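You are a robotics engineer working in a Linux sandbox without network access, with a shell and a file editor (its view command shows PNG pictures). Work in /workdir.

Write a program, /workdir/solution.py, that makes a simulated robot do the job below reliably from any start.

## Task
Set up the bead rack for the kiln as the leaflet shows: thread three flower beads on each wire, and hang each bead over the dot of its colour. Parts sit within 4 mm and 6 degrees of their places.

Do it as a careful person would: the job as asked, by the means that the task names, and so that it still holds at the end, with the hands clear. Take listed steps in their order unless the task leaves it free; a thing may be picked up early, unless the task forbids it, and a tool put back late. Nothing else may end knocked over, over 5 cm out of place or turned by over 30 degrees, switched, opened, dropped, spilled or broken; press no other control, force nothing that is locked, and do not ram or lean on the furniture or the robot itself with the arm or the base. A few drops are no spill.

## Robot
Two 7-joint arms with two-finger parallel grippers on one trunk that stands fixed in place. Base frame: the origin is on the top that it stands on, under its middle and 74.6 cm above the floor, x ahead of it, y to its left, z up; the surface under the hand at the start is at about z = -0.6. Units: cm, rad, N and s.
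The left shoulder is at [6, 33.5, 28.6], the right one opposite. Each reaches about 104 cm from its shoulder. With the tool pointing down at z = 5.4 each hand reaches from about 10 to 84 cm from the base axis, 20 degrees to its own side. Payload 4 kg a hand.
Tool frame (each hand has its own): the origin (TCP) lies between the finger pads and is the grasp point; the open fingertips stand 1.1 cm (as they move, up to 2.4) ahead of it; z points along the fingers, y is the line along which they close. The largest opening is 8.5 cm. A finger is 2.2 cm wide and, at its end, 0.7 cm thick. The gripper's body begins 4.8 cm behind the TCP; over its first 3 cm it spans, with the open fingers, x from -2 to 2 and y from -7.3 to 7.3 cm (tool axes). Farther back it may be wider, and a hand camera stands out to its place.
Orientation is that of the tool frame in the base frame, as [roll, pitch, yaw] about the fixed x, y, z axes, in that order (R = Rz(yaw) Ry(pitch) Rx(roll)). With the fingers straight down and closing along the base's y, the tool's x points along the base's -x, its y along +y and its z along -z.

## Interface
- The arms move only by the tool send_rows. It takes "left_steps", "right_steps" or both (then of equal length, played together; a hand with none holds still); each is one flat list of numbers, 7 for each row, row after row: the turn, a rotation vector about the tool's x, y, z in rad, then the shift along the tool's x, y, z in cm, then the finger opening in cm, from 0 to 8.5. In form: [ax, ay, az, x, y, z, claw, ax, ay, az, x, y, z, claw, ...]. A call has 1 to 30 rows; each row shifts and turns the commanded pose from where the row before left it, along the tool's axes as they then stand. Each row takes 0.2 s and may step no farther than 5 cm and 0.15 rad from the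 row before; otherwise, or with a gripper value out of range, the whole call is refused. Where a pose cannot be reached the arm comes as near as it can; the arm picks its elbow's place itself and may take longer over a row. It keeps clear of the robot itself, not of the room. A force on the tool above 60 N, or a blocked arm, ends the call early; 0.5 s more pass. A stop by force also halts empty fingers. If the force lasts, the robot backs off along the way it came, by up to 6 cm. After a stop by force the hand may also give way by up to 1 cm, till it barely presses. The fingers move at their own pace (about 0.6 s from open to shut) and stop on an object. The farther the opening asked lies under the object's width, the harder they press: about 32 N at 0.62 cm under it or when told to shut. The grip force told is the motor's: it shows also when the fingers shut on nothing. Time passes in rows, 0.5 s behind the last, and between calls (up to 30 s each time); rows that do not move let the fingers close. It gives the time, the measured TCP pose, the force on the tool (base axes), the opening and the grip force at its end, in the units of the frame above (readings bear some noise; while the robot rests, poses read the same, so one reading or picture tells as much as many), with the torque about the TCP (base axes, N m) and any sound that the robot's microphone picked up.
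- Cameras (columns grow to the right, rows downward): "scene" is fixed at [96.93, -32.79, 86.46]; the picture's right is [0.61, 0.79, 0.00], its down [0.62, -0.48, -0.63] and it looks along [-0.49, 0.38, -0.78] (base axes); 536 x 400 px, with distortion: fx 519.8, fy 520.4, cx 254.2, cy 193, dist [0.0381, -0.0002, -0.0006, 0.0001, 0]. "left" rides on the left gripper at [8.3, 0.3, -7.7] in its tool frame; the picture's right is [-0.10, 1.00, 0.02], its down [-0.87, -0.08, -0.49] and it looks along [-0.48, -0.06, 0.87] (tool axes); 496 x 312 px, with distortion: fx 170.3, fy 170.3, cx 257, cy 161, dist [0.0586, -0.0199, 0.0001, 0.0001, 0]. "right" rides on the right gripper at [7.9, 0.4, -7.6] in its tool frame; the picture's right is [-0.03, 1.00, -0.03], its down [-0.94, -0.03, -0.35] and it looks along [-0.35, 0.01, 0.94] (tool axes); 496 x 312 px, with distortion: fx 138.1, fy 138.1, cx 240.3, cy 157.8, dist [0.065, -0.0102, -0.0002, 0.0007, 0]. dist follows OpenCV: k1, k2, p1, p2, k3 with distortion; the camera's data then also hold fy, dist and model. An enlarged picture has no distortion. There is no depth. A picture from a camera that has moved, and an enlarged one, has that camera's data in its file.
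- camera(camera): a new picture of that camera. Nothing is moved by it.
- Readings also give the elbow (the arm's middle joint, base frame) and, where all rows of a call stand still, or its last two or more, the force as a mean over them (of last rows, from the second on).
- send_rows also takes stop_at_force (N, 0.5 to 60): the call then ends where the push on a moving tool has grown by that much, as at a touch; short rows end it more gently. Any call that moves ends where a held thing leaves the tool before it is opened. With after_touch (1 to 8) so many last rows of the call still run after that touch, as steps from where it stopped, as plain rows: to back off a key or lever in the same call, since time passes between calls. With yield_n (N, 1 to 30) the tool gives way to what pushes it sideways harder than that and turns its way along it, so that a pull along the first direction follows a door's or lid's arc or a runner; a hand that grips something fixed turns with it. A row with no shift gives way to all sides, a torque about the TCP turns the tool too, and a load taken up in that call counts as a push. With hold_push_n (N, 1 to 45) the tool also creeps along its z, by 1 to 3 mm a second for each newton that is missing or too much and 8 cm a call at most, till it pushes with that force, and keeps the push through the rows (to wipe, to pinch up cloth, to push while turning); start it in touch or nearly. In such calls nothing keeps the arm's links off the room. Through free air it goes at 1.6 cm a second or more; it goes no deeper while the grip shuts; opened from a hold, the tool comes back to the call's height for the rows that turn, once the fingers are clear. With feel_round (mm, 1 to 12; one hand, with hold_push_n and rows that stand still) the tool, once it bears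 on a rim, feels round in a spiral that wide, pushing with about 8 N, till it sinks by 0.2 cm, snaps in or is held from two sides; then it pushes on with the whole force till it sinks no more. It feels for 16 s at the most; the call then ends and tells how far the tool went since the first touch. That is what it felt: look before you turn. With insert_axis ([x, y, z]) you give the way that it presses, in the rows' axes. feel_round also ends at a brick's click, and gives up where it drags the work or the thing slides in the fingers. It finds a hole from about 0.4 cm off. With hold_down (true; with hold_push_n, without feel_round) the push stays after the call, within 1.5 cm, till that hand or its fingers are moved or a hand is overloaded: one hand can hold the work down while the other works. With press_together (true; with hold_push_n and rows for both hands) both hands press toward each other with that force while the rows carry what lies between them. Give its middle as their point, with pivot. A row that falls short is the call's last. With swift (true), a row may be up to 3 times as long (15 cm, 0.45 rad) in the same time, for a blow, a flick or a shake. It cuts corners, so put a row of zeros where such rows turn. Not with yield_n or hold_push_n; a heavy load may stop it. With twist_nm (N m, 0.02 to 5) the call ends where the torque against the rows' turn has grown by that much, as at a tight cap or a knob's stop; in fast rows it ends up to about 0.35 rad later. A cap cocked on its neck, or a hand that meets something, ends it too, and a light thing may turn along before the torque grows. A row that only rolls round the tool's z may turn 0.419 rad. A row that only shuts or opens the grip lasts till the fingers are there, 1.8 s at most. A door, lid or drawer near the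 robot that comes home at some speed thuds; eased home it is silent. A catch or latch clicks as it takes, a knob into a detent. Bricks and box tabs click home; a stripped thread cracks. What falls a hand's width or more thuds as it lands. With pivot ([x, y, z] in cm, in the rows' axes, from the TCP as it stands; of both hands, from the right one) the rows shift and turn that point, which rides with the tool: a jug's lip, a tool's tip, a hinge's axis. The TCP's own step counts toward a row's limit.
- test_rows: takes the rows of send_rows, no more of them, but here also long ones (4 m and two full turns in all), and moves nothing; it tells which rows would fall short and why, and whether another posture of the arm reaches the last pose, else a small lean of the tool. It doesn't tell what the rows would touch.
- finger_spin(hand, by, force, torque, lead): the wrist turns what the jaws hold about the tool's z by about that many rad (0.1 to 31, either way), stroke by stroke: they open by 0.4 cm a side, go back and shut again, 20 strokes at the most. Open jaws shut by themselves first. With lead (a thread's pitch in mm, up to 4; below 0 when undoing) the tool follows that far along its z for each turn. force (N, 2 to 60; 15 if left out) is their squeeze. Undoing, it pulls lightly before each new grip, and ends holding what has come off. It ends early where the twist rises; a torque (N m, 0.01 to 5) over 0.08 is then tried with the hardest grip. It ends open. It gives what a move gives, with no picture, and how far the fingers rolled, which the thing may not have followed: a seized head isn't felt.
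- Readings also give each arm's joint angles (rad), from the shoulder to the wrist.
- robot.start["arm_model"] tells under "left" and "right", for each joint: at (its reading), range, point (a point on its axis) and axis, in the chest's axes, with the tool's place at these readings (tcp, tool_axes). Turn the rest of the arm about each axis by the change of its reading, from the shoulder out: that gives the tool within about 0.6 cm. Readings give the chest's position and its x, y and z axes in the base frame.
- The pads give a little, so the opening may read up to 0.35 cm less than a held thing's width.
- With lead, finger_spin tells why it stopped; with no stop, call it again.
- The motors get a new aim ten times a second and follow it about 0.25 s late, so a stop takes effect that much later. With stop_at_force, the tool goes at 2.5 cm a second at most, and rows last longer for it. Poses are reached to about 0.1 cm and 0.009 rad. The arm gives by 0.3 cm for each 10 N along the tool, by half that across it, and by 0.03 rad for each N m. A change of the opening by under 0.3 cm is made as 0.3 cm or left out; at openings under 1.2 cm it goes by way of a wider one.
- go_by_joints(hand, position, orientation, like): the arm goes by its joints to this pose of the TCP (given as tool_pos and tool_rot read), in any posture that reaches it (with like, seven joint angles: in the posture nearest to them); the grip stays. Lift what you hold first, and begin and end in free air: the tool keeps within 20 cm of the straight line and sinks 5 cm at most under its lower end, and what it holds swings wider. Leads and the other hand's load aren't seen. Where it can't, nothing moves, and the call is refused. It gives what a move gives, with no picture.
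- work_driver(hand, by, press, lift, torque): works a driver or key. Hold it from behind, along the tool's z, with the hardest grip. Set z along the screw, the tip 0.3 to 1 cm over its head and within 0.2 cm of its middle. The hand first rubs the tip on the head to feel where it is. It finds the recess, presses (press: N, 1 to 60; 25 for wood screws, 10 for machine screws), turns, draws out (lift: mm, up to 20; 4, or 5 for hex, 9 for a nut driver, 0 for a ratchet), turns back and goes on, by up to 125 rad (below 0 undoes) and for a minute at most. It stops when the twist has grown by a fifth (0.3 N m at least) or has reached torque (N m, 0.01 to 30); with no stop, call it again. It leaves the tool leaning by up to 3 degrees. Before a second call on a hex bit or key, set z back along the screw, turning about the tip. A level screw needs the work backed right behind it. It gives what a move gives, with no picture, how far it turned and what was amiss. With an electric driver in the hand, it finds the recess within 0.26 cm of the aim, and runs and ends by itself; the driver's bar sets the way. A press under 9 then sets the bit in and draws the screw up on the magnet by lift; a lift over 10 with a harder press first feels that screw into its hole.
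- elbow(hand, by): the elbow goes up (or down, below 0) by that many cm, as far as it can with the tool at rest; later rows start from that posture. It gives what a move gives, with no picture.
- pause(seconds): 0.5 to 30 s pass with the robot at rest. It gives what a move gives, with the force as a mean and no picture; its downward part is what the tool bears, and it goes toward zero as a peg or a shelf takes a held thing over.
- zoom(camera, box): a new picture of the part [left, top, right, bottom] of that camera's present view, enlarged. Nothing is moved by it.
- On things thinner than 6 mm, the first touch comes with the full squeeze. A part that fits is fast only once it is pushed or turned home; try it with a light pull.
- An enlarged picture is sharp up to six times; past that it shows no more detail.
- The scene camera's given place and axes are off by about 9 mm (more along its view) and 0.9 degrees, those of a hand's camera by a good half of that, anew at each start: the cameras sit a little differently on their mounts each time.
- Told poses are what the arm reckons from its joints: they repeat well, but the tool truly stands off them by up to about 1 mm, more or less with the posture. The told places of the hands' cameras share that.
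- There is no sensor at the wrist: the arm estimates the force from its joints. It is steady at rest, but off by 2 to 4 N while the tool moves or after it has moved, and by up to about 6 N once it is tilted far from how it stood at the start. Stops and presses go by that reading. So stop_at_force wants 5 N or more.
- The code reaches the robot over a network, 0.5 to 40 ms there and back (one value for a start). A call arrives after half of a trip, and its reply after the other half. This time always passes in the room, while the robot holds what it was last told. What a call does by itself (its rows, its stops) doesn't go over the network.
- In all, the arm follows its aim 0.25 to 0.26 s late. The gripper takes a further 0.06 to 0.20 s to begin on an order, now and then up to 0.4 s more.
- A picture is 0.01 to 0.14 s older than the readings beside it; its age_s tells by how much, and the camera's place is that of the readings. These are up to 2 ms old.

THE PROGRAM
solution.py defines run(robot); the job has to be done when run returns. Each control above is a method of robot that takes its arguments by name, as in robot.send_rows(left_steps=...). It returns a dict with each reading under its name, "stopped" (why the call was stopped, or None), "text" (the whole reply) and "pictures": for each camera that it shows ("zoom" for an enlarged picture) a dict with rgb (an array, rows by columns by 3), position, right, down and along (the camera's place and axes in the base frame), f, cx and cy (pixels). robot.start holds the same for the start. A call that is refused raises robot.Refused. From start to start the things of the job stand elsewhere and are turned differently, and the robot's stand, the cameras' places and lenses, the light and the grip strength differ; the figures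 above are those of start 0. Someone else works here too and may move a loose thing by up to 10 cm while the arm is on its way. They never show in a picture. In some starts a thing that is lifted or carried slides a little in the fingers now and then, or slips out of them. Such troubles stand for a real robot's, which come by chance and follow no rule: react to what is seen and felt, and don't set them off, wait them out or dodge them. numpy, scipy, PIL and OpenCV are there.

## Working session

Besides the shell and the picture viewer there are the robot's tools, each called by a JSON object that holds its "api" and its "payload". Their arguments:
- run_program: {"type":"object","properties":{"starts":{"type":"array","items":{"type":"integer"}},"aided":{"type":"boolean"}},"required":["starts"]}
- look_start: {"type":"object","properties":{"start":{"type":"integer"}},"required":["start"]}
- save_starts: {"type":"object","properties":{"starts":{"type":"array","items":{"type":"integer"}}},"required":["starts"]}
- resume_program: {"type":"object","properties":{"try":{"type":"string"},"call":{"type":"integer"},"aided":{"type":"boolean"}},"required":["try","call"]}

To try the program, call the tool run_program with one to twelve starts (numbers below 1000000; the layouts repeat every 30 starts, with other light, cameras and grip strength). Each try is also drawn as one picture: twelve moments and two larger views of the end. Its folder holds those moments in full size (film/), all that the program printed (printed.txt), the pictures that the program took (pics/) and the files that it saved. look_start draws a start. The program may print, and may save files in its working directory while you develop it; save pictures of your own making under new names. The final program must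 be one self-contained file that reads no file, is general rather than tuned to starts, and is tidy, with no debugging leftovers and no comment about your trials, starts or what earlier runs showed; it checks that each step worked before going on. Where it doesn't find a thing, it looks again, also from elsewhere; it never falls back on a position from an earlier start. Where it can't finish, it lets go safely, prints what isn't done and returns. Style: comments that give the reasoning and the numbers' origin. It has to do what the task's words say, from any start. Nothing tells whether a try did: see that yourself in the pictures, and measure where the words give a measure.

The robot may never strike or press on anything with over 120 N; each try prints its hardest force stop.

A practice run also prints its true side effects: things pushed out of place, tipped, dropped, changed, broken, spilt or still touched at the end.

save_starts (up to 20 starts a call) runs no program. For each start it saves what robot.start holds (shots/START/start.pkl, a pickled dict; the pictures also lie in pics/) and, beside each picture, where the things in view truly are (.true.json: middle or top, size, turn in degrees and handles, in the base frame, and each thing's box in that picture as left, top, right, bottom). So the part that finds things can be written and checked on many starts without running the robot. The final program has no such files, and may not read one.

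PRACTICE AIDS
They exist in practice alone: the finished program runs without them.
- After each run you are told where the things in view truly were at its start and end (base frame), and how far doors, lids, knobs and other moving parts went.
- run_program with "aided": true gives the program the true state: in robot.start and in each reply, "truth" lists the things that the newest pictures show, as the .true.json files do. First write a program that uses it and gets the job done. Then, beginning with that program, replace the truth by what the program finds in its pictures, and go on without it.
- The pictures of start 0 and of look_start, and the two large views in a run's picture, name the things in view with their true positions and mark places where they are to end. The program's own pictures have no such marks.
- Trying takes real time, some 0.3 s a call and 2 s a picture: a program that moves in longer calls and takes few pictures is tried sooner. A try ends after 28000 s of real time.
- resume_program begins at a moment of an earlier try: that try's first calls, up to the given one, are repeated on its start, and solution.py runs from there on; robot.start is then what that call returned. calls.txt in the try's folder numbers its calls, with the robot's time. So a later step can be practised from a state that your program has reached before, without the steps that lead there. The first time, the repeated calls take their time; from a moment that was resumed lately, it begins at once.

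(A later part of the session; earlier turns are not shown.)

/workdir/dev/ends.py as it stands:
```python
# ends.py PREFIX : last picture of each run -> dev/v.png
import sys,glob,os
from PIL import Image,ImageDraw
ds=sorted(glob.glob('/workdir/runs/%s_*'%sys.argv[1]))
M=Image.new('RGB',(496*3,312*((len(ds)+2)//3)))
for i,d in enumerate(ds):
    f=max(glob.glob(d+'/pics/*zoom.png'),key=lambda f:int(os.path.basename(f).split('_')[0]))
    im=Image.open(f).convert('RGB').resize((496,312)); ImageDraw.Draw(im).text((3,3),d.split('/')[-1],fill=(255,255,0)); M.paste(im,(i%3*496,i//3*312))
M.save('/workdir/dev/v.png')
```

{"api": "run_program", "payload": {"starts": [224,225,226,227,228,229,230,231,232,233,234,235]}}

```text
start 224: the program ran to its end; ended at 724 s after 684 calls; force stops 0; side effects: none; picture: runs/042_start224/film.png
truly, at the start (base frame, cm): notched end plate middle [45.3, -2.0, 3.5], turned -108.0 degrees; notched end plate middle [46.6, -10.2, 3.5], turned 54.0 degrees; bead wire middle [36.6, 37.0, 2.1], turned -85.0 degrees; flower bead middle [60.7, -31.5, 0.0], turned 21.0 degrees; flower bead middle [62.5, -15.8, 1.1], turned -41.0 degrees; flower bead middle [61.4, 0.0, 1.1], turned -29.0 degrees; bead wire middle [40.3, 37.3, 2.1], turned -85.0 degrees; flower bead middle [58.0, 39.4, 1.1], turned 148.0 degrees; flower bead middle [47.3, 42.3, 1.1], turned -178.0 degrees; flower bead middle [56.5, 14.2, 1.1], turned -47.0 degrees; bead wire middle [44.0, 37.6, 2.1], turned -85.0 degrees; flower bead middle [49.5, -30.9, 0.0], turned 44.0 degrees; flower bead middle [38.8, -17.1, 1.1], turned -124.0 degrees; flower bead middle [34.0, 9.5, 0.6], turned 71.0 degrees; bead rack foot middle [46.1, 12.7, 1.6], turned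 95.0 degrees; bead rack board middle [48.5, 12.9, 1.1], turned 95.0 degrees
truly, at the end (base frame, cm): notched end plate middle [45.5, 20.2, 5.0], turned -85.0 degrees; notched end plate middle [46.8, 5.3, 5.0], turned 95.0 degrees; bead wire middle [50.7, 13.1, 7.1], turned 95.0 degrees; flower bead middle [45.8, 17.0, 6.9], turned 5.0 degrees; flower bead middle [41.4, 12.3, 6.9], turned -175.0 degrees; flower bead middle [41.1, 16.6, 6.9], turned -175.0 degrees; bead wire middle [46.2, 12.7, 7.1], turned 95.0 degrees; flower bead middle [50.3, 17.3, 6.9], turned 5.0 degrees; flower bead middle [51.0, 8.8, 6.9], turned 5.0 degrees; flower bead middle [50.7, 13.0, 6.9], turned -175.0 degrees; bead wire middle [41.4, 12.3, 7.1], turned 95.0 degrees; flower bead middle [46.2, 12.8, 6.9], turned 5.0 degrees; flower bead middle [41.8, 7.9, 6.9], turned -175.0 degrees; flower bead middle [46.6, 8.5, 6.9], turned 5.0 degrees; grog cup middle [46.8, -48.0, 3.8], turned 147.0 degrees; bead rack foot middle [46.1, 12.8, 1.6], turned 95.0 degrees
The rack is set up.

start 225: the program ran to its end; ended at 791 s after 742 calls; force stops 0; side effects: none; picture: runs/042_start225/film.png
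truly, at the start (base frame, cm): notched end plate middle [53.7, -21.4, 3.6], turned -37.0 degrees; notched end plate middle [57.6, -29.5, 3.6], turned -51.0 degrees; bead wire middle [24.4, 5.2, 2.2], turned -51.0 degrees; flower bead middle [50.1, 7.0, 1.1], turned 77.0 degrees; flower bead middle [67.8, -33.9, 1.1], turned 46.0 degrees; flower bead middle [28.8, 12.6, 1.1], turned -1.0 degrees; bead wire middle [27.3, 7.5, 2.2], turned -51.0 degrees; flower bead middle [23.4, 0.5, 1.1], turned 36.0 degrees; flower bead middle [77.1, -18.2, 0.0], turned 143.0 degrees; flower bead middle [45.9, 18.6, 0.0], turned -3.0 degrees; bead wire middle [30.2, 9.9, 2.2], turned -51.0 degrees; flower bead middle [82.0, -35.5, 0.0], turned -177.0 degrees; flower bead middle [53.1, 2.8, 1.1], turned -103.0 degrees; flower bead middle [72.3, -23.1, 1.1], turned -151.0 degrees; bead rack leaflet middle [31.2, -31.9, 12.6], turned 134.0 degrees; bead rack foot middle [45.9, -9.7, 1.7], turned 129.0 degrees
truly, at the end (base frame, cm): notched end plate middle [41.3, -4.0, 5.0], turned -51.0 degrees; notched end plate middle [50.6, -15.6, 5.0], turned -52.0 degrees; bead wire middle [49.6, -6.8, 7.2], turned -51.0 degrees; flower bead middle [43.2, -6.5, 7.0], turned -141.0 degrees; flower bead middle [48.5, -13.1, 7.0], turned 38.0 degrees; flower bead middle [45.9, -9.8, 7.0], turned -142.0 degrees; bead wire middle [45.8, -9.7, 7.2], turned -52.0 degrees; flower bead middle [47.0, -3.4, 7.0], turned 39.0 degrees; flower bead middle [39.6, -9.2, 7.0], turned -140.0 degrees; flower bead middle [49.6, -6.9, 7.0], turned -141.0 degrees; bead wire middle [42.3, -12.6, 7.2], turned -52.0 degrees; flower bead middle [52.3, -10.1, 7.0], turned 38.0 degrees; flower bead middle [44.9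, -16.0, 7.0], turned 38.0 degrees; flower bead middle [42.3, -12.6, 7.0], turned -142.0 degrees; bead rack leaflet middle [31.2, -31.9, 12.6], turned 134.0 degrees; grog cup middle [38.7, -67.8, 3.9], turned 134.0 degrees
The rack is set up.

start 226: the program ran to its end; ended at 2533 s after 4974 calls; force stops 0; side effects: none; picture: runs/042_start226/film.png
truly, at the start (base frame, cm): notched end plate middle [53.3, -10.9, 3.4], turned -63.0 degrees; notched end plate middle [57.4, -19.1, 3.4], turned -36.0 degrees; bead wire middle [20.1, 14.8, 1.9], turned -47.0 degrees; flower bead middle [63.1, 3.4, 0.9], turned 23.0 degrees; flower bead middle [67.8, -27.5, 0.9], turned -33.0 degrees; flower bead middle [61.0, -33.6, 0.9], turned 86.0 degrees; bead wire middle [22.9, 17.4, 1.9], turned -47.0 degrees; flower bead middle [27.7, 42.9, 0.4], turned -39.0 degrees; flower bead middle [27.2, 23.4, 0.9], turned 18.0 degrees; flower bead middle [22.9, 6.8, 0.9], turned -57.0 degrees; bead wire middle [25.8, 20.1, 1.9], turned -47.0 degrees; flower bead middle [63.8, -38.6, -0.3], turned -143.0 degrees; flower bead middle [70.9, -22.7, 0.9], turned 63.0 degrees; flower bead middle [58.6, 11.0, 0.4], turned -107.0 degrees; bead rack foot middle [43.6, 1.0, 1.5], turned 133.0 degrees; bead rack board middle [45.3, 2.7, 0.9], turned 133.0 degrees
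truly, at the end (base frame, cm): notched end plate middle [38.3, 6.6, 4.9], turned -47.0 degrees; notched end plate middle [48.9, -4.6, 4.9], turned -47.0 degrees; bead wire middle [20.1, 14.8, 1.9], turned -47.0 degrees; flower bead middle [40.6, 4.2, 6.9], turned 43.0 degrees; flower bead middle [40.0, -2.3, 6.9], turned 43.0 degrees; flower bead middle [36.9, 0.9, 6.9], turned -137.0 degrees; bead wire middle [43.6, 1.0, 7.1], turned -47.0 degrees; flower bead middle [63.7, -6.3, 0.9], turned 158.0 degrees; flower bead middle [43.6, 1.0, 6.9], turned 43.0 degrees; flower bead middle [22.9, 6.8, 0.9], turned -57.0 degrees; bead wire middle [39.9, -2.3, 7.1], turned -47.0 degrees; flower bead middle [63.8, -38.6, -0.3], turned -143.0 degrees; flower bead middle [43.0, -5.6, 6.9], turned 43.0 degrees; flower bead middle [46.6, -2.3, 6.9], turned 43.0 degrees; bead rack leaflet middle [25.1, -25.6, 12.3], turned 126.0 degrees
Setback: the fingers met something beside a bead.
Setback: the fingers met something beside a bead.
Setback: the fingers met something beside a bead.
Setback: the fingers met something beside a bead.
Setback: the fingers met something beside a bead.
Setback: the fingers met something beside a bead.
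Setback: the fingers met something beside a bead.
Setback: the fingers met something beside a bead.
Setback: the fingers met something beside a bead.
Setback: the fingers met something beside a bead.
Not done: the far wire, the last check of the near wire, the last check of the middle wire, the last check of the far wire

start 227: the program ran to its end; ended at 694 s after 643 calls; force stops 0; side effects: none; picture: runs/042_start227/film.png
truly, at the start (base frame, cm): notched end plate middle [41.0, -9.3, 4.0], turned -72.0 degrees; notched end plate middle [41.3, -17.8, 4.0], turned -107.0 degrees; bead wire middle [39.5, 32.7, 2.6], turned -91.0 degrees; flower bead middle [53.4, -32.1, 1.5], turned 103.0 degrees; flower bead middle [62.1, -2.4, 1.5], turned 8.0 degrees; flower bead middle [58.9, -27.2, 1.5], turned 35.0 degrees; bead wire middle [43.4, 32.6, 2.6], turned -91.0 degrees; flower bead middle [50.1, 42.7, 1.5], turned -115.0 degrees; flower bead middle [61.0, -21.4, 1.5], turned -113.0 degrees; flower bead middle [60.2, 2.9, 1.5], turned 117.0 degrees; bead wire middle [47.4, 32.5, 2.6], turned -91.0 degrees; flower bead middle [38.9, -22.4, 1.5], turned -155.0 degrees; flower bead middle [56.5, 32.3, 1.5], turned 50.0 degrees; flower bead middle [62.7, 7.2, 1.5], turned 129.0 degrees; bead rack foot middle [46.6, 6.1, 2.1], turned 89.0 degrees; bead rack board middle [49.1, 6.0, 1.5], turned 89.0 degrees
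truly, at the end (base frame, cm): notched end plate middle [46.8, 13.9, 5.6], turned -92.0 degrees; notched end plate middle [46.4, -1.8, 5.6], turned -92.0 degrees; bead wire middle [51.6, 6.1, 7.8], turned 89.0 degrees; flower bead middle [46.8, 10.7, 7.6], turned 179.0 degrees; flower bead middle [41.7, 6.3, 7.6], turned 179.0 degrees; flower bead middle [51.5, 1.5, 7.6], turned -1.0 degrees; bead wire middle [46.7, 6.2, 7.8], turned 89.0 degrees; flower bead middle [51.7, 10.5, 7.6], turned 179.0 degrees; flower bead middle [46.7, 6.1, 7.6], turned -1.0 degrees; flower bead middle [41.7, 1.7, 7.6], turned -2.0 degrees; bead wire middle [41.8, 6.3, 7.8], turned 89.0 degrees; flower bead middle [41.9, 10.7, 7.6], turned 178.0 degrees; flower bead middle [51.6, 6.1, 7.6], turned -1.0 degrees; flower bead middle [46.5, 1.6, 7.6], turned 179.0 degrees; brush pot middle [29.1, 63.3, 4.6], turned 69.0 degrees
The rack is set up.

start 228: the program ran to its end; ended at 762 s after 707 calls; force stops 0; side effects: none; picture: runs/042_start228/film.png
truly, at the start (base frame, cm): notched end plate middle [44.7, -13.3, 4.1], turned -98.0 degrees; notched end plate middle [45.5, -18.7, 4.1], turned -97.0 degrees; bead wire middle [44.4, 31.1, 2.6], turned -95.0 degrees; flower bead middle [59.8, -32.5, 1.6], turned -88.0 degrees; flower bead middle [63.3, 21.9, 1.6], turned -48.0 degrees; flower bead middle [41.8, 36.6, 1.6], turned -87.0 degrees; bead wire middle [48.3, 30.8, 2.6], turned -95.0 degrees; flower bead middle [40.3, -33.6, 1.6], turned -10.0 degrees; flower bead middle [67.4, 25.2, 1.6], turned 87.0 degrees; flower bead middle [66.6, -3.5, 1.1], turned 7.0 degrees; bead wire middle [52.1, 30.4, 2.6], turned -95.0 degrees; flower bead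 middle [36.9, -25.1, 1.6], turned 161.0 degrees; flower bead middle [46.6, -28.7, 1.6], turned -143.0 degrees; flower bead middle [59.2, -10.7, 1.6], turned 115.0 degrees; bead rack foot middle [49.6, 4.4, 2.1], turned 85.0 degrees; bead rack board middle [52.0, 4.2, 1.6], turned 85.0 degrees
truly, at the end (base frame, cm): notched end plate middle [50.4, 12.1, 5.6], turned -96.0 degrees; notched end plate middle [48.9, -3.2, 5.6], turned -96.0 degrees; bead wire middle [54.4, 4.0, 7.8], turned 84.0 degrees; flower bead middle [50.1, 8.9, 7.6], turned 174.0 degrees; flower bead middle [54.9, 8.4, 7.6], turned -6.0 degrees; flower bead middle [54.0, -0.5, 7.6], turned 174.0 degrees; bead wire middle [49.6, 4.4, 7.8], turned 84.0 degrees; flower bead middle [49.1, 0.0, 7.6], turned 175.0 degrees; flower bead middle [49.6, 4.5, 7.6], turned -6.0 degrees; flower bead middle [54.4, 4.0, 7.6], turned 174.0 degrees; bead wire middle [44.9, 4.9, 7.8], turned 84.0 degrees; flower bead middle [45.3, 9.4, 7.6], turned 175.0 degrees; flower bead middle [44.5, 0.4, 7.6], turned 174.0 degrees; flower bead middle [44.9, 4.9, 7.6], turned -6.0 degrees; grog cup middle [26.1, 45.2, 4.2], turned 25.0 degrees
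The rack is set up.

start 229: the program ran to its end; ended at 735 s after 680 calls; force stops 0; side effects: none; picture: runs/042_start229/film.png
truly, at the start (base frame, cm): notched end plate middle [43.7, -11.0, 3.5], turned -104.0 degrees; notched end plate middle [42.7, -20.4, 3.5], turned -111.0 degrees; bead wire middle [42.0, 28.5, 2.1], turned -95.0 degrees; flower bead middle [48.8, -25.8, 1.1], turned 10.0 degrees; flower bead middle [51.1, 44.4, 0.0], turned 142.0 degrees; flower bead middle [64.0, -7.3, 0.0], turned -29.0 degrees; bead wire middle [45.7, 28.2, 2.1], turned -95.0 degrees; flower bead middle [65.1, 36.9, 1.1], turned -110.0 degrees; flower bead middle [61.0, -34.1, 0.7], turned 48.0 degrees; flower bead middle [35.8, 27.0, 0.0], turned -99.0 degrees; bead wire middle [49.4, 27.8, 2.1], turned -95.0 degrees; flower bead middle [40.2, -31.9, 1.1], turned -58.0 degrees; flower bead middle [58.8, -24.6, 1.1], turned 29.0 degrees; flower bead middle [52.5, 26.8, 1.1], turned -40.0 degrees; bead rack leaflet middle [22.8, -4.7, 12.6], turned 87.0 degrees; bead rack foot middle [47.1, 2.8, 1.6], turned 85.0 degrees
truly, at the end (base frame, cm): notched end plate middle [47.8, 10.2, 5.0], turned -95.0 degrees; notched end plate middle [46.5, -4.5, 5.0], turned -95.0 degrees; bead wire middle [51.7, 2.5, 7.1], turned -95.0 degrees; flower bead middle [42.1, -1.1, 6.9], turned -5.0 degrees; flower bead middle [52.1, 6.7, 6.9], turned 175.0 degrees; flower bead middle [42.8, 7.6, 6.9], turned 175.0 degrees; bead wire middle [47.1, 2.8, 7.1], turned -95.0 degrees; flower bead middle [46.7, -1.4, 6.9], turned -5.0 degrees; flower bead middle [51.3, -1.8, 6.9], turned -5.0 degrees; flower bead middle [51.7, 2.5, 6.9], turned 175.0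 degrees; bead wire middle [42.4, 3.3, 7.1], turned -95.0 degrees; flower bead middle [47.1, 3.0, 6.9], turned -5.0 degrees; flower bead middle [47.5, 7.1, 6.9], turned 175.0 degrees; flower bead middle [42.5, 3.3, 6.9], turned -5.0 degrees; glaze jar middle [36.6, -49.6, 4.3], turned -83.0 degrees; grog cup middle [30.1, 51.8, 3.8], turned 5.0 degrees
The rack is set up.

start 230: the program ran to its end; ended at 789 s after 734 calls; force stops 0; side effects: none; picture: runs/042_start230/film.png
truly, at the start (base frame, cm): notched end plate middle [44.6, -17.1, 4.2], turned 88.0 degrees; notched end plate middle [42.7, -26.5, 4.2], turned -119.0 degrees; bead wire middle [41.7, 26.1, 2.7], turned -93.0 degrees; flower bead middle [59.3, 16.0, 1.6], turned -5.0 degrees; flower bead middle [61.7, -25.5, 1.6], turned 34.0 degrees; flower bead middle [58.9, -33.0, 1.6], turned -12.0 degrees; bead wire middle [45.7, 25.9, 2.7], turned -93.0 degrees; flower bead middle [59.6, -19.4, 1.6], turned 54.0 degrees; flower bead middle [67.3, 30.6, 1.6], turned -55.0 degrees; flower bead middle [65.0, 9.2, 1.6], turned -38.0 degrees; bead wire middle [49.6, 25.6, 2.7], turned -93.0 degrees; flower bead middle [36.3, -32.5, 1.6], turned 138.0 degrees; flower bead middle [53.9, 37.3, 1.6], turned -65.0 degrees; flower bead middle [60.7, -40.2, 1.6], turned 44.0 degrees; bead rack leaflet middle [20.2, 1.0, 13.0], turned 96.0 degrees; bead rack foot middle [48.0, -1.2, 2.2], turned 87.0 degrees
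truly, at the end (base frame, cm): notched end plate middle [48.4, 6.8, 5.8], turned 87.0 degrees; notched end plate middle [47.4, -9.1, 5.8], turned -93.0 degrees; bead wire middle [52.8, -1.5, 8.1], turned -93.0 degrees; flower bead middle [48.1, 3.2, 7.9], turned -3.0 degrees; flower bead middle [47.5, -5.8, 7.9], turned 178.0 degrees; flower bead middle [47.8, -1.1, 7.9], turned -4.0 degrees; bead wire middle [47.8, -1.3, 8.1], turned -93.0 degrees; flower bead middle [42.8, -1.1, 7.9], turned -3.0 degrees; flower bead middle [52.4, -6.1, 7.9], turned -4.0 degrees; flower bead middle [42.5, -5.5, 7.9], turned 176.0 degrees; bead wire middle [42.8, -1.1, 8.1], turned -93.0 degrees; flower bead middle [43.1, 3.6, 7.9], turned 176.0 degrees; flower bead middle [52.7, -1.4, 7.9], turned 177.0 degrees; flower bead middle [53.0, 3.1, 7.9], turned 177.0 degrees; glaze jar middle [51.4, -61.1, 4.7], turned 34.0 degrees
Setback: a bead is not where it was.
The rack is set up.

start 231: the program ran to its end; ended at 716 s after 678 calls; force stops 0; side effects: none; picture: runs/042_start231/film.png
truly, at the start (base frame, cm): notched end plate middle [39.2, -16.1, 3.6], turned 94.0 degrees; notched end plate middle [41.1, -26.4, 3.6], turned -39.0 degrees; bead wire middle [33.7, 25.8, 2.2], turned 93.0 degrees; flower bead middle [32.7, -13.2, 1.1], turned 160.0 degrees; flower bead middle [51.8, 37.6, 1.1], turned 167.0 degrees; flower bead middle [39.0, -39.4, 1.1], turned -63.0 degrees; bead wire middle [37.6, 26.1, 2.2], turned -87.0 degrees; flower bead middle [48.6, 42.9, -0.1], turned 35.0 degrees; flower bead middle [59.1, -0.3, 1.1], turned -83.0 degrees; flower bead middle [33.7, -34.4, 1.1], turned -43.0 degrees; bead wire middle [41.5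, 26.3, 2.2], turned -87.0 degrees; flower bead middle [60.4, -8.8, 1.1], turned -70.0 degrees; flower bead middle [56.5, -39.1, 1.1], turned -76.0 degrees; flower bead middle [45.8, -39.1, 1.1], turned 29.0 degrees; bead rack foot middle [42.9, -0.2, 1.7], turned 93.0 degrees; bead rack board middle [45.4, 0.0, 1.1], turned 93.0 degrees
truly, at the end (base frame, cm): notched end plate middle [42.5, 7.6, 5.2], turned 93.0 degrees; notched end plate middle [43.4, -8.1, 5.2], turned -87.0 degrees; bead wire middle [47.9, 0.1, 7.5], turned 93.0 degrees; flower bead middle [38.4, -5.1, 7.3], turned -177.0 degrees; flower bead middle [43.3, -4.8, 7.3], turned 3.0 degrees; flower bead middle [48.2, -4.4, 7.3], turned -177.0 degrees; bead wire middle [43.0, -0.2, 7.5], turned -87.0 degrees; flower bead middle [47.7, 4.6, 7.3], turned 3.0 degrees; flower bead middle [37.9, 4.0, 7.3], turned -177.0 degrees; flower bead middle [47.9, 0.0, 7.3], turned 3.0 degrees; bead wire middle [38.1, -0.6, 7.5], turned -87.0 degrees; flower bead middle [43.0, -0.1, 7.3], turned -177.0 degrees; flower bead middle [42.8, 4.4, 7.3], turned -177.0 degrees; flower bead middle [38.1, -0.5, 7.3], turned 3.0 degrees; glaze jar middle [28.3, 57.7, 4.2], turned 90.0 degrees; brush pot middle [18.4, -48.5, 4.2], turned -32.0 degrees
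Setback: a bead is not where it was.
The rack is set up.

start 232: the program ran to its end; ended at 700 s after 662 calls; force stops 0; side effects: none; picture: runs/042_start232/film.png
truly, at the start (base frame, cm): notched end plate middle [46.0, -16.3, 3.4], turned -112.0 degrees; notched end plate middle [43.5, -22.6, 3.4], turned -117.0 degrees; bead wire middle [39.2, 23.8, 2.0], turned -88.0 degrees; flower bead middle [37.7, -39.9, 0.9], turned 140.0 degrees; flower bead middle [35.3, 29.0, 0.9], turned -120.0 degrees; flower bead middle [36.5, -7.3, 0.9], turned -49.0 degrees; bead wire middle [42.9, 24.0, 2.0], turned -88.0 degrees; flower bead middle [64.1, -35.8, 0.9], turned 29.0 degrees; flower bead middle [49.8, -37.9, 0.9], turned -108.0 degrees; flower bead middle [65.4, 16.9, 0.4], turned -86.0 degrees; bead wire middle [46.7, 24.1, 2.0], turned -88.0 degrees; flower bead middle [67.4, -24.6, -0.2], turned 47.0 degrees; flower bead middle [57.2, 32.8, 0.9], turned 131.0 degrees; flower bead middle [33.7, 13.7, -0.2], turned 30.0 degrees; bead rack foot middle [47.7, -1.4, 1.5], turned 92.0 degrees; bead rack board middle [50.1, -1.3, 0.9], turned 92.0 degrees
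truly, at the end (base frame, cm): notched end plate middle [47.4, 6.1, 4.9], turned -88.0 degrees; notched end plate middle [48.1, -9.0, 4.9], turned -88.0 degrees; bead wire middle [52.4, -1.2, 7.1], turned -88.0 degrees; flower bead middle [43.1, -6.0, 6.9], turned 3.0 degrees; flower bead middle [52.2, 3.2, 6.9], turned -178.0 degrees; flower bead middle [42.7, 2.8, 6.9], turned 2.0 degrees; bead wire middle [47.7, -1.5, 7.1], turned -87.0 degrees; flower bead middle [42.9, -1.6, 6.9], turned 3.0 degrees; flower bead middle [52.6, -5.7, 6.9], turned -178.0 degrees; flower bead middle [47.5, 3.0, 6.9], turned 3.0 degrees; bead wire middle [42.9, -1.6, 7.1], turned -87.0 degrees; flower bead middle [47.7, -1.4, 6.9], turned 3.0 degrees; flower bead middle [52.4, -1.1, 6.9], turned -178.0 degrees; flower bead middle [47.9, -5.8, 6.9], turned 2.0 degrees; brush pot middle [56.0, -59.2, 4.2], turned 121.0 degrees
The rack is set up.

start 233: the program ran to its end; ended at 736 s after 698 calls; force stops 0; side effects: none; picture: runs/042_start233/film.png
truly, at the start (base frame, cm): notched end plate middle [48.5, -14.3, 3.8], turned -93.0 degrees; notched end plate middle [48.7, -23.7, 3.8], turned 50.0 degrees; bead wire middle [43.9, 26.6, 2.4], turned -89.0 degrees; flower bead middle [49.2, 38.1, 1.3], turned 135.0 degrees; flower bead middle [54.8, 16.1, 1.3], turned 128.0 degrees; flower bead middle [65.4, -5.9, 1.3], turned -124.0 degrees; bead wire middle [47.7, 26.6, 2.4], turned -89.0 degrees; flower bead middle [48.3, -38.7, 1.3], turned 3.0 degrees; flower bead middle [48.6, 26.6, 1.3], turned 98.0 degrees; flower bead middle [67.5, -34.7, 1.3], turned -63.0 degrees; bead wire middle [51.5, 26.7, 2.4], turned -89.0 degrees; flower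 bead middle [65.6, -23.5, 1.3], turned -114.0 degrees; flower bead middle [50.7, -41.7, 0.8], turned -6.0 degrees; flower bead middle [39.0, 7.4, 0.9], turned 90.0 degrees; bead rack leaflet middle [23.3, 3.0, 12.8], turned 100.0 degrees; bead rack foot middle [51.8, 0.8, 1.9], turned 91.0 degrees
truly, at the end (base frame, cm): notched end plate middle [51.8, 8.5, 5.3], turned -89.0 degrees; notched end plate middle [52.0, -6.8, 5.3], turned 91.0 degrees; bead wire middle [56.6, 0.7, 7.5], turned -89.0 degrees; flower bead middle [51.8, 5.2, 7.3], turned -172.0 degrees; flower bead middle [56.6, 5.2, 7.3], turned -179.0 degrees; flower bead middle [47.0, 5.2, 7.3], turned -179.0 degrees; bead wire middle [47.0, 0.7, 7.5], turned -89.0 degrees; flower bead middle [47.0, 0.8, 7.3], turned 1.0 degrees; flower bead middle [56.6, -3.7, 7.3], turned 1.0 degrees; flower bead middle [47.0, -3.7, 7.3], turned 0.0 degrees; bead wire middle [51.8, 0.8, 7.5], turned -89.0 degrees; flower bead middle [51.8, 0.9, 7.3], turned -179.0 degrees; flower bead middle [56.6, 0.7, 7.3], turned -180.0 degrees; flower bead middle [51.9, -3.7, 7.3], turned 1.0 degrees; brush pot middle [62.4, -55.6, 4.5], turned -56.0 degrees
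The rack is set up.

start 234: the program ran to its end; ended at 837 s after 792 calls; force stops 0; side effects: none; picture: runs/042_start234/film.png
truly, at the start (base frame, cm): notched end plate middle [40.4, -13.4, 4.5], turned -99.0 degrees; notched end plate middle [40.4, -21.8, 4.5], turned -130.0 degrees; bead wire middle [37.8, 29.1, 3.0], turned -94.0 degrees; flower bead middle [55.9, -13.0, 1.9], turned -162.0 degrees; flower bead middle [41.1, 27.0, 1.9], turned -84.0 degrees; flower bead middle [45.5, -31.6, 1.9], turned -102.0 degrees; bead wire middle [41.8, 28.6, 3.0], turned -94.0 degrees; flower bead middle [36.4, -38.1, 1.9], turned 103.0 degrees; flower bead middle [54.3, -28.2, 1.9], turned -88.0 degrees; flower bead middle [47.5, 41.7, 1.9], turned -103.0 degrees; bead wire middle [45.7, 28.5, 3.0], turned -94.0 degrees; flower bead middle [59.8, 12.2, 1.9], turned -151.0 degrees; flower bead middle [51.0, -31.9, 1.9], turned 76.0 degrees; flower bead middle [58.2, 20.8, 1.9], turned 106.0 degrees; bead rack foot middle [43.9, 1.5, 2.5], turned 86.0 degrees; bead rack board middle [46.4, 1.3, 1.9], turned 86.0 degrees
truly, at the end (base frame, cm): notched end plate middle [44.5, 9.4, 6.1], turned -94.0 degrees; notched end plate middle [43.4, -6.4, 6.1], turned -94.0 degrees; bead wire middle [48.8, 1.1, 8.4], turned -94.0 degrees; flower bead middle [38.6, -2.8, 8.1], turned 176.0 degrees; flower bead middle [49.1, 5.7, 8.1], turned 176.0 degrees; flower bead middle [43.9, 1.5, 8.1], turned 176.0 degrees; bead wire middle [38.9, 1.7, 8.4], turned -94.0 degrees; flower bead middle [39.0, 1.7, 8.1], turned -4.0 degrees; flower bead middle [39.2, 6.3, 8.1], turned 176.0 degrees; flower bead middle [48.8, 1.1, 8.1], turned 176.0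 degrees; bead wire middle [43.9, 1.4, 8.4], turned -94.0 degrees; flower bead middle [48.5, -3.4, 8.1], turned 176.0 degrees; flower bead middle [44.2, 6.0, 8.1], turned -4.0 degrees; flower bead middle [43.6, -3.2, 8.1], turned 176.0 degrees; glaze jar middle [30.0, -55.8, 5.0], turned 135.0 degrees; glaze jar middle [31.0, 56.7, 5.0], turned -85.0 degrees
Setback: a bead is not where it was.
The rack is set up.

start 235: the program ran to its end; ended at 762 s after 731 calls; force stops 0; side effects: none; picture: runs/042_start235/film.png
truly, at the start (base frame, cm): notched end plate middle [43.8, -16.7, 3.6], turned 75.0 degrees; notched end plate middle [44.6, -26.6, 3.6], turned 107.0 degrees; bead wire middle [35.2, 25.0, 2.1], turned -85.0 degrees; flower bead middle [58.6, -28.4, 1.0], turned 26.0 degrees; flower bead middle [60.1, 6.8, 1.0], turned 43.0 degrees; flower bead middle [61.8, -7.4, 1.0], turned -32.0 degrees; bead wire middle [39.1, 25.3, 2.1], turned -85.0 degrees; flower bead middle [52.0, 23.2, 1.0], turned -102.0 degrees; flower bead middle [43.5, -36.0, 1.0], turned -104.0 degrees; flower bead middle [46.2, 31.9, 1.0], turned -142.0 degrees; bead wire middle [43.1, 25.6, 2.1], turned -85.0 degrees; flower bead middle [39.2, -42.6, 1.0], turned -34.0 degrees; flower bead middle [54.6, -35.0, 1.0], turned -163.0 degrees; flower bead middle [62.0, 14.1, 0.6], turned -173.0 degrees; glaze jar middle [60.4, -55.3, 4.1], turned 155.0 degrees; bead rack leaflet middle [15.3, 6.5, 12.4], turned 95.0 degrees
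truly, at the end (base frame, cm): notched end plate middle [44.5, 6.9, 5.1], turned 95.0 degrees; notched end plate middle [45.8, -8.9, 5.1], turned 95.0 degrees; bead wire middle [50.2, -0.7, 7.4], turned -85.0 degrees; flower bead middle [40.5, -5.9, 7.2], turned 5.0 degrees; flower bead middle [40.2, -1.3, 7.2], turned -175.0 degrees; flower bead middle [39.7, 3.1, 7.2], turned -175.0 degrees; bead wire middle [45.1, -1.1, 7.4], turned -85.0 degrees; flower bead middle [49.8, 4.0, 7.2], turned -175.0 degrees; flower bead middle [45.0, -1.1, 7.2], turned 5.0 degrees; flower bead middle [50.2, -0.6, 7.2], turned -175.0 degrees; bead wire middle [40.2, -1.5, 7.4], turned -85.0 degrees; flower bead middle [50.5, -5.2, 7.2], turned 5.0 degrees; flower bead middle [44.6, 3.4, 7.2], turned -175.0 degrees; flower bead middle [45.4, -5.6, 7.2], turned -175.0 degrees; grog cup middle [34.4, 57.4, 3.6], turned 99.0 degrees; glaze jar middle [60.4, -55.3, 4.1], turned 155.0 degrees
Setback: a bead is not where it was.
The rack is set up.
```

```bash
cd /workdir && cmp solution.py /tmp/solution_v9.py && python3 dev/ends.py 042 && cat dev/uv.py && ls runs/042_start226 && ls runs/042_start226/pics | wc -l && head -5 runs/042_start226/calls.txt | cut -c1-250
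```

```text
# uv.py RUN t0 t1 [cols] : montage of an unaided run's pictures between two robot times
import sys,glob,re,os
from PIL import Image,ImageDraw
run='/workdir/runs/'+sys.argv[1]
calls=[l.split() for l in open(run+'/calls.txt')]
z=[(int(c[0]),float(c[1])) for c in calls if c[3] in('zoom','camera')]
fs=sorted(glob.glob(run+'/pics/*zoom.png'),key=lambda f:int(os.path.basename(f).split('_')[0]))
assert len(fs)==len(z),(len(fs),len(z))
t0,t1=map(float,sys.argv[2:4]); cols=int(sys.argv[4]) if len(sys.argv)>4 else 3
sel=[(c,t,f) for (c,t),f in zip(z,fs) if t0<=t<=t1]
w=1488//cols; h=w*312//496
M=Image.new('RGB',(w*cols,h*((len(sel)+cols-1)//cols)))
for i,(c,t,f) in enumerate(sel):
    im=Image.open(f).convert('RGB').resize((w,h)); ImageDraw.Draw(im).text((3,3),'%d %.0fs'%(c,t),fill=(255,255,0)); M.paste(im,(i%cols*w,i//cols*h))
M.save('/workdir/dev/v.png'); print([(c,os.path.basename(f)[:-9]) for c,t,f in sel])
calls.txt
film
film.png
pics
printed.txt
solution.py
1400
1 0.0 s zoom
2 0.1 s zoom
3 0.2 s test_rows
4 5.6 s send_rows
5 5.6 s test_rows
```

View /workdir/dev/v.png

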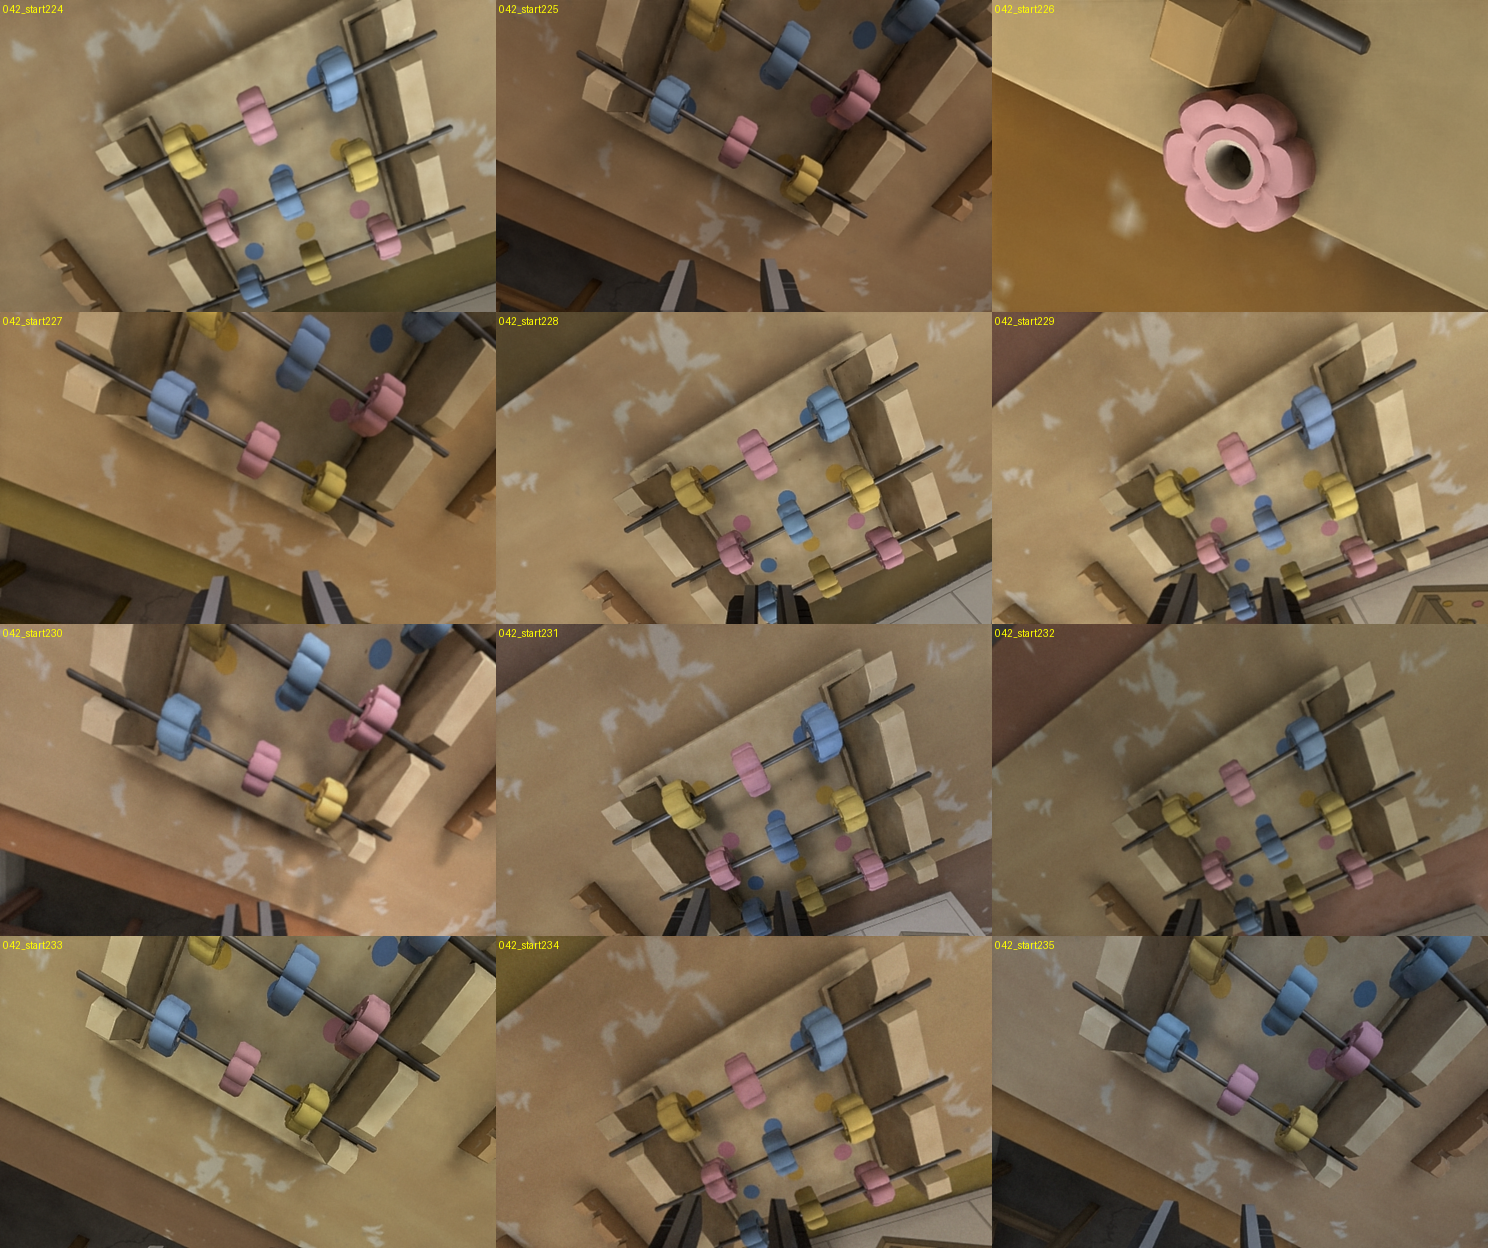

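View /workdir/runs/042_start226/film.png

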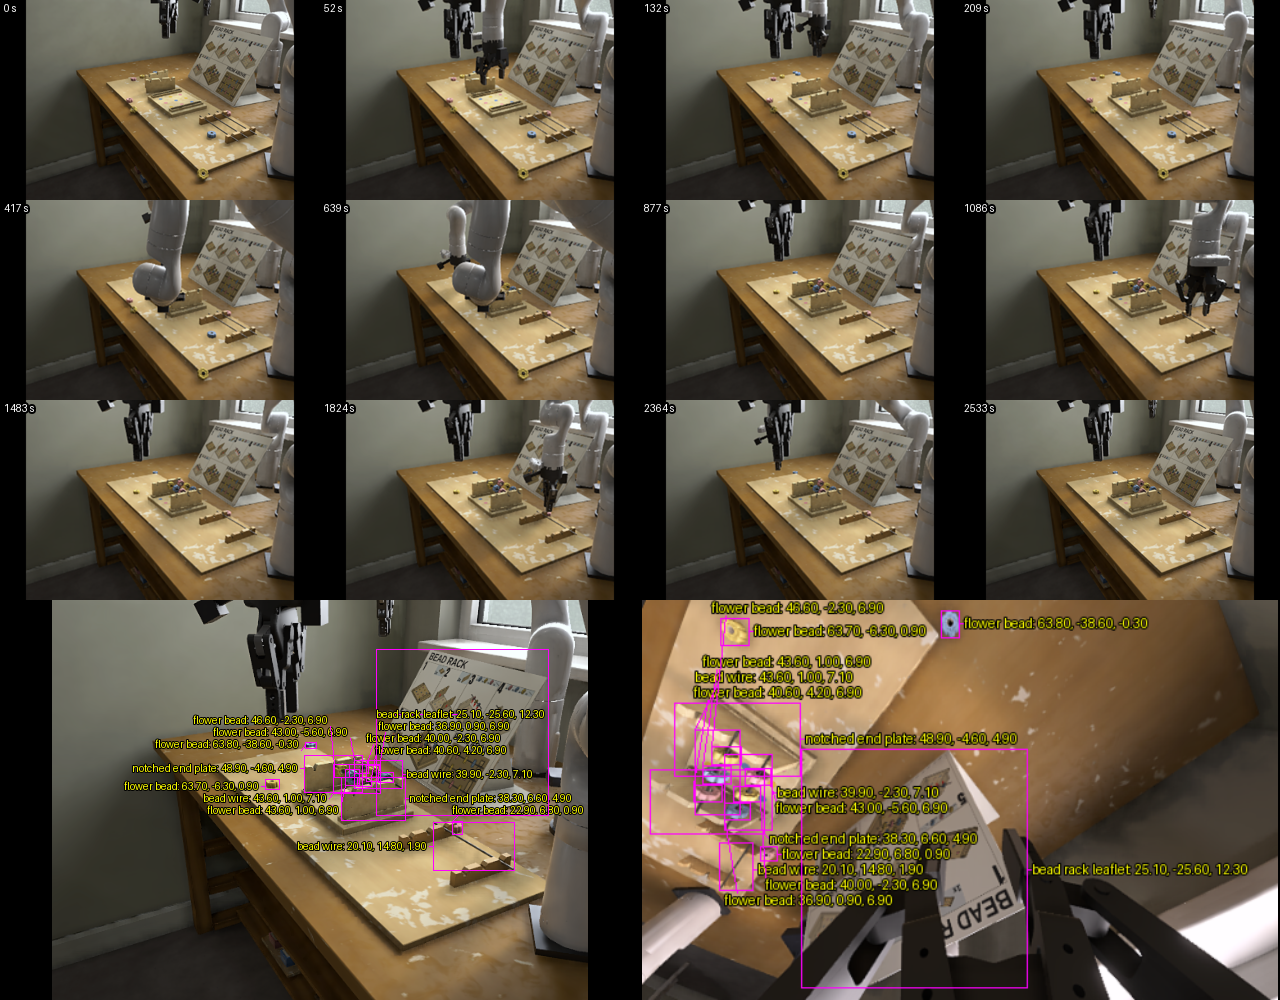

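```bash
cd /workdir && awk '$2>740 && $2<1130' runs/042_start226/calls.txt | awk '{ if ($4==p) {n++} else { if (p!="") printf "%s@%s:%s%s ", i, t, substr(p,1,4), (n>1?"x" n:""); p=$4; n=1; i=$1; t=int($2)} }' | fold -w 200; echo; python3 dev/uv.py 042_start226 850 900 4
```

```text
714@741:sendx3 717@744:test 718@749:sendx4 722@752:test 723@755:send 724@755:zoom 725@755:test 726@756:send 727@756:zoom 728@757:test 729@760:send 730@761:test 731@765:send 732@765:zoom 733@766:sendx3
 736@768:test 737@773:send 738@773:test 739@775:send 740@775:zoomx2 742@775:test 743@778:send 744@778:test 745@783:send 746@783:zoom 747@783:test 748@785:send 749@785:zoom 750@785:test 751@786:elbo 75
2@790:send 753@790:test 754@793:send 755@793:zoom 756@793:test 757@795:send 758@795:zoomx5 763@798:test 764@800:send 765@800:test 766@803:send 767@803:zoom 768@803:test 769@805:send 770@805:zoom 771@8
05:test 772@807:send 773@807:zoom 774@807:test 775@809:send 776@809:zoom 777@809:test 778@810:send 779@811:zoom 780@811:test 781@813:send 782@813:zoom 783@813:test 784@814:send 785@814:zoom 786@814:te
st 787@817:send 788@817:zoom 789@817:test 790@818:send 791@818:zoom 792@819:test 793@822:send 794@822:zoom 795@822:test 796@824:send 797@824:zoom 798@824:test 799@825:send 800@825:zoom 801@826:test 80
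2@828:send 803@828:zoom 804@829:test 805@830:send 806@830:zoom 807@831:testx9 816@833:send 817@833:zoom 818@833:test 819@837:send 820@837:zoom 821@840:send 822@848:go_b 823@848:test 824@850:send 825@8
50:zoom 826@850:test 827@852:send 828@852:zoom 829@852:test 830@854:send 831@854:test 832@859:send 833@859:zoom 834@859:test 835@861:send 836@861:zoom 837@861:test 838@862:send 839@862:zoom 840@863:te
st 841@865:send 842@865:zoom 843@865:test 844@866:send 845@866:zoom 846@866:test 847@869:send 848@870:elbo 849@871:send 850@871:zoom 851@871:testx9 860@873:send 861@873:zoom 862@873:testx105 967@879:s
end 968@879:zoom 969@879:testx117 1086@886:send 1087@886:zoom 1088@886:test 1089@887:send 1090@887:zoom 1091@887:testx145 1236@894:send 1237@894:zoom 1238@894:test 1239@897:send 1240@897:zoom 1241@898
:test 1242@903:send 1243@903:test 1244@906:send 1245@906:zoom 1246@906:test 1247@907:send 1248@907:zoom 1249@907:test 1250@910:send 1251@910:zoom 1252@910:test 1253@912:send 1254@912:zoom 1255@912:tes
t 1256@913:send 1257@913:zoom 1258@914:test 1259@916:send 1260@916:zoom 1261@916:test 1262@918:send 1263@918:zoom 1264@918:test 1265@920:send 1266@920:zoom 1267@920:test 1268@921:send 1269@922:zoom 12
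70@922:test 1271@924:send 1272@924:zoom 1273@925:test 1274@926:send 1275@926:zoom 1276@926:test 1277@928:send 1278@928:zoom 1279@928:test 1280@929:send 1281@930:zoom 1282@930:test 1283@932:send 1284@9
32:zoom 1285@932:test 1286@933:send 1287@933:zoom 1288@933:test 1289@934:send 1290@934:zoom 1291@935:test 1292@937:send 1293@937:zoom 1294@937:test 1295@940:send 1296@940:zoom 1297@940:test 1298@941:s
end 1299@941:zoom 1300@941:test 1301@943:send 1302@943:zoom 1303@943:test 1304@944:send 1305@944:zoom 1306@944:test 1307@946:send 1308@946:zoom 1309@946:test 1310@947:send 1311@947:zoom 1312@947:test 
1313@950:send 1314@950:test 1315@953:send 1316@953:zoom 1317@954:test 1318@955:send 1319@955:zoom 1320@955:test 1321@957:send 1322@957:zoom 1323@958:test 1324@961:send 1325@961:zoom 1326@961:sendx3 13
29@964:test 1330@969:send 1331@969:test 1332@972:send 1333@972:zoomx2 1335@972:test 1336@974:send 1337@974:test 1338@978:send 1339@978:zoom 1340@978:test 1341@980:send 1342@980:zoom 1343@980:test 1344
@985:send 1345@985:test 1346@988:send 1347@988:zoom 1348@988:test 1349@989:send 1350@989:zoomx5 1355@992:test 1356@994:send 1357@994:test 1358@997:send 1359@997:zoom 1360@997:test 1361@998:send 1362@9
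98:zoom 1363@999:test 1364@1006:sendx2 1366@1007:zoom 1367@1007:test 1368@1008:send 1369@1008:zoom 1370@1008:test 1371@1010:send 1372@1010:zoom 1373@1010:test 1374@1011:send 1375@1011:zoom 1376@1011:t
est 1377@1015:send 1378@1015:zoom 1379@1015:test 1380@1016:send 1381@1016:zoom 1382@1016:test 1383@1020:send 1384@1020:zoom 1385@1020:test 1386@1021:send 1387@1021:zoom 1388@1022:test 1389@1024:send 1
390@1024:zoom 1391@1024:test 1392@1028:send 1393@1028:test 1394@1033:send 1395@1033:zoom 1396@1033:test 1397@1035:send 1398@1035:zoom 1399@1035:test 1400@1040:send 1401@1040:test 1402@1047:sendx2 1404
@1049:zoom 1405@1049:test 1406@1052:send 1407@1052:zoom 1408@1053:test 1409@1054:send 1410@1054:zoom 1411@1054:test 1412@1055:send 1413@1055:zoom 1414@1055:test 1415@1057:send 1416@1057:zoom 1417@1057
:test 1418@1062:send 1419@1062:test 1420@1065:send 1421@1065:zoom 1422@1065:test 1423@1066:send 1424@1066:zoom 1425@1067:test 1426@1069:send 1427@1069:zoom 1428@1069:test 1429@1073:send 1430@1073:test
 1431@1077:send 1432@1077:zoom 1433@1077:test 1434@1079:send 1435@1079:zoom 1436@1079:test 1437@1081:send 1438@1081:zoom 1439@1081:testx12 1451@1086:send 1452@1086:zoom 1453@1086:testx5 1458@1087:send
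 1459@1087:zoom 1460@1088:testx101 1561@1093:send 1562@1096:elbo 1563@1097:send 1564@1097:zoom 1565@1097:test 1566@1100:send 1567@1100:zoom 1568@1100:test 1569@1105:send 1570@1105:test 1571@1107:send 
1572@1107:zoom 1573@1107:test 1574@1109:send 1575@1109:zoom 1576@1109:test 1577@1111:send 1578@1111:zoom 1579@1111:test 1580@1113:send 1581@1113:zoom 1582@1113:test 1583@1114:send 1584@1114:zoom 1585@
1115:test 1586@1116:send 1587@1116:zoom 1588@1116:test 1589@1118:send 1590@1118:zoom 1591@1118:test 1592@1120:send 1593@1120:zoom 1594@1120:test 1595@1123:send 1596@1123:test 1597@1128:send 1598@1128:
zoom 
[(825, '878'), (828, '881'), (833, '886'), (836, '889'), (839, '892'), (842, '895'), (845, '898'), (850, '903'), (861, '914'), (968, '1022'), (1087, '1141'), (1090, '1144'), (1237, '1291'), (1240, '1294')]
```

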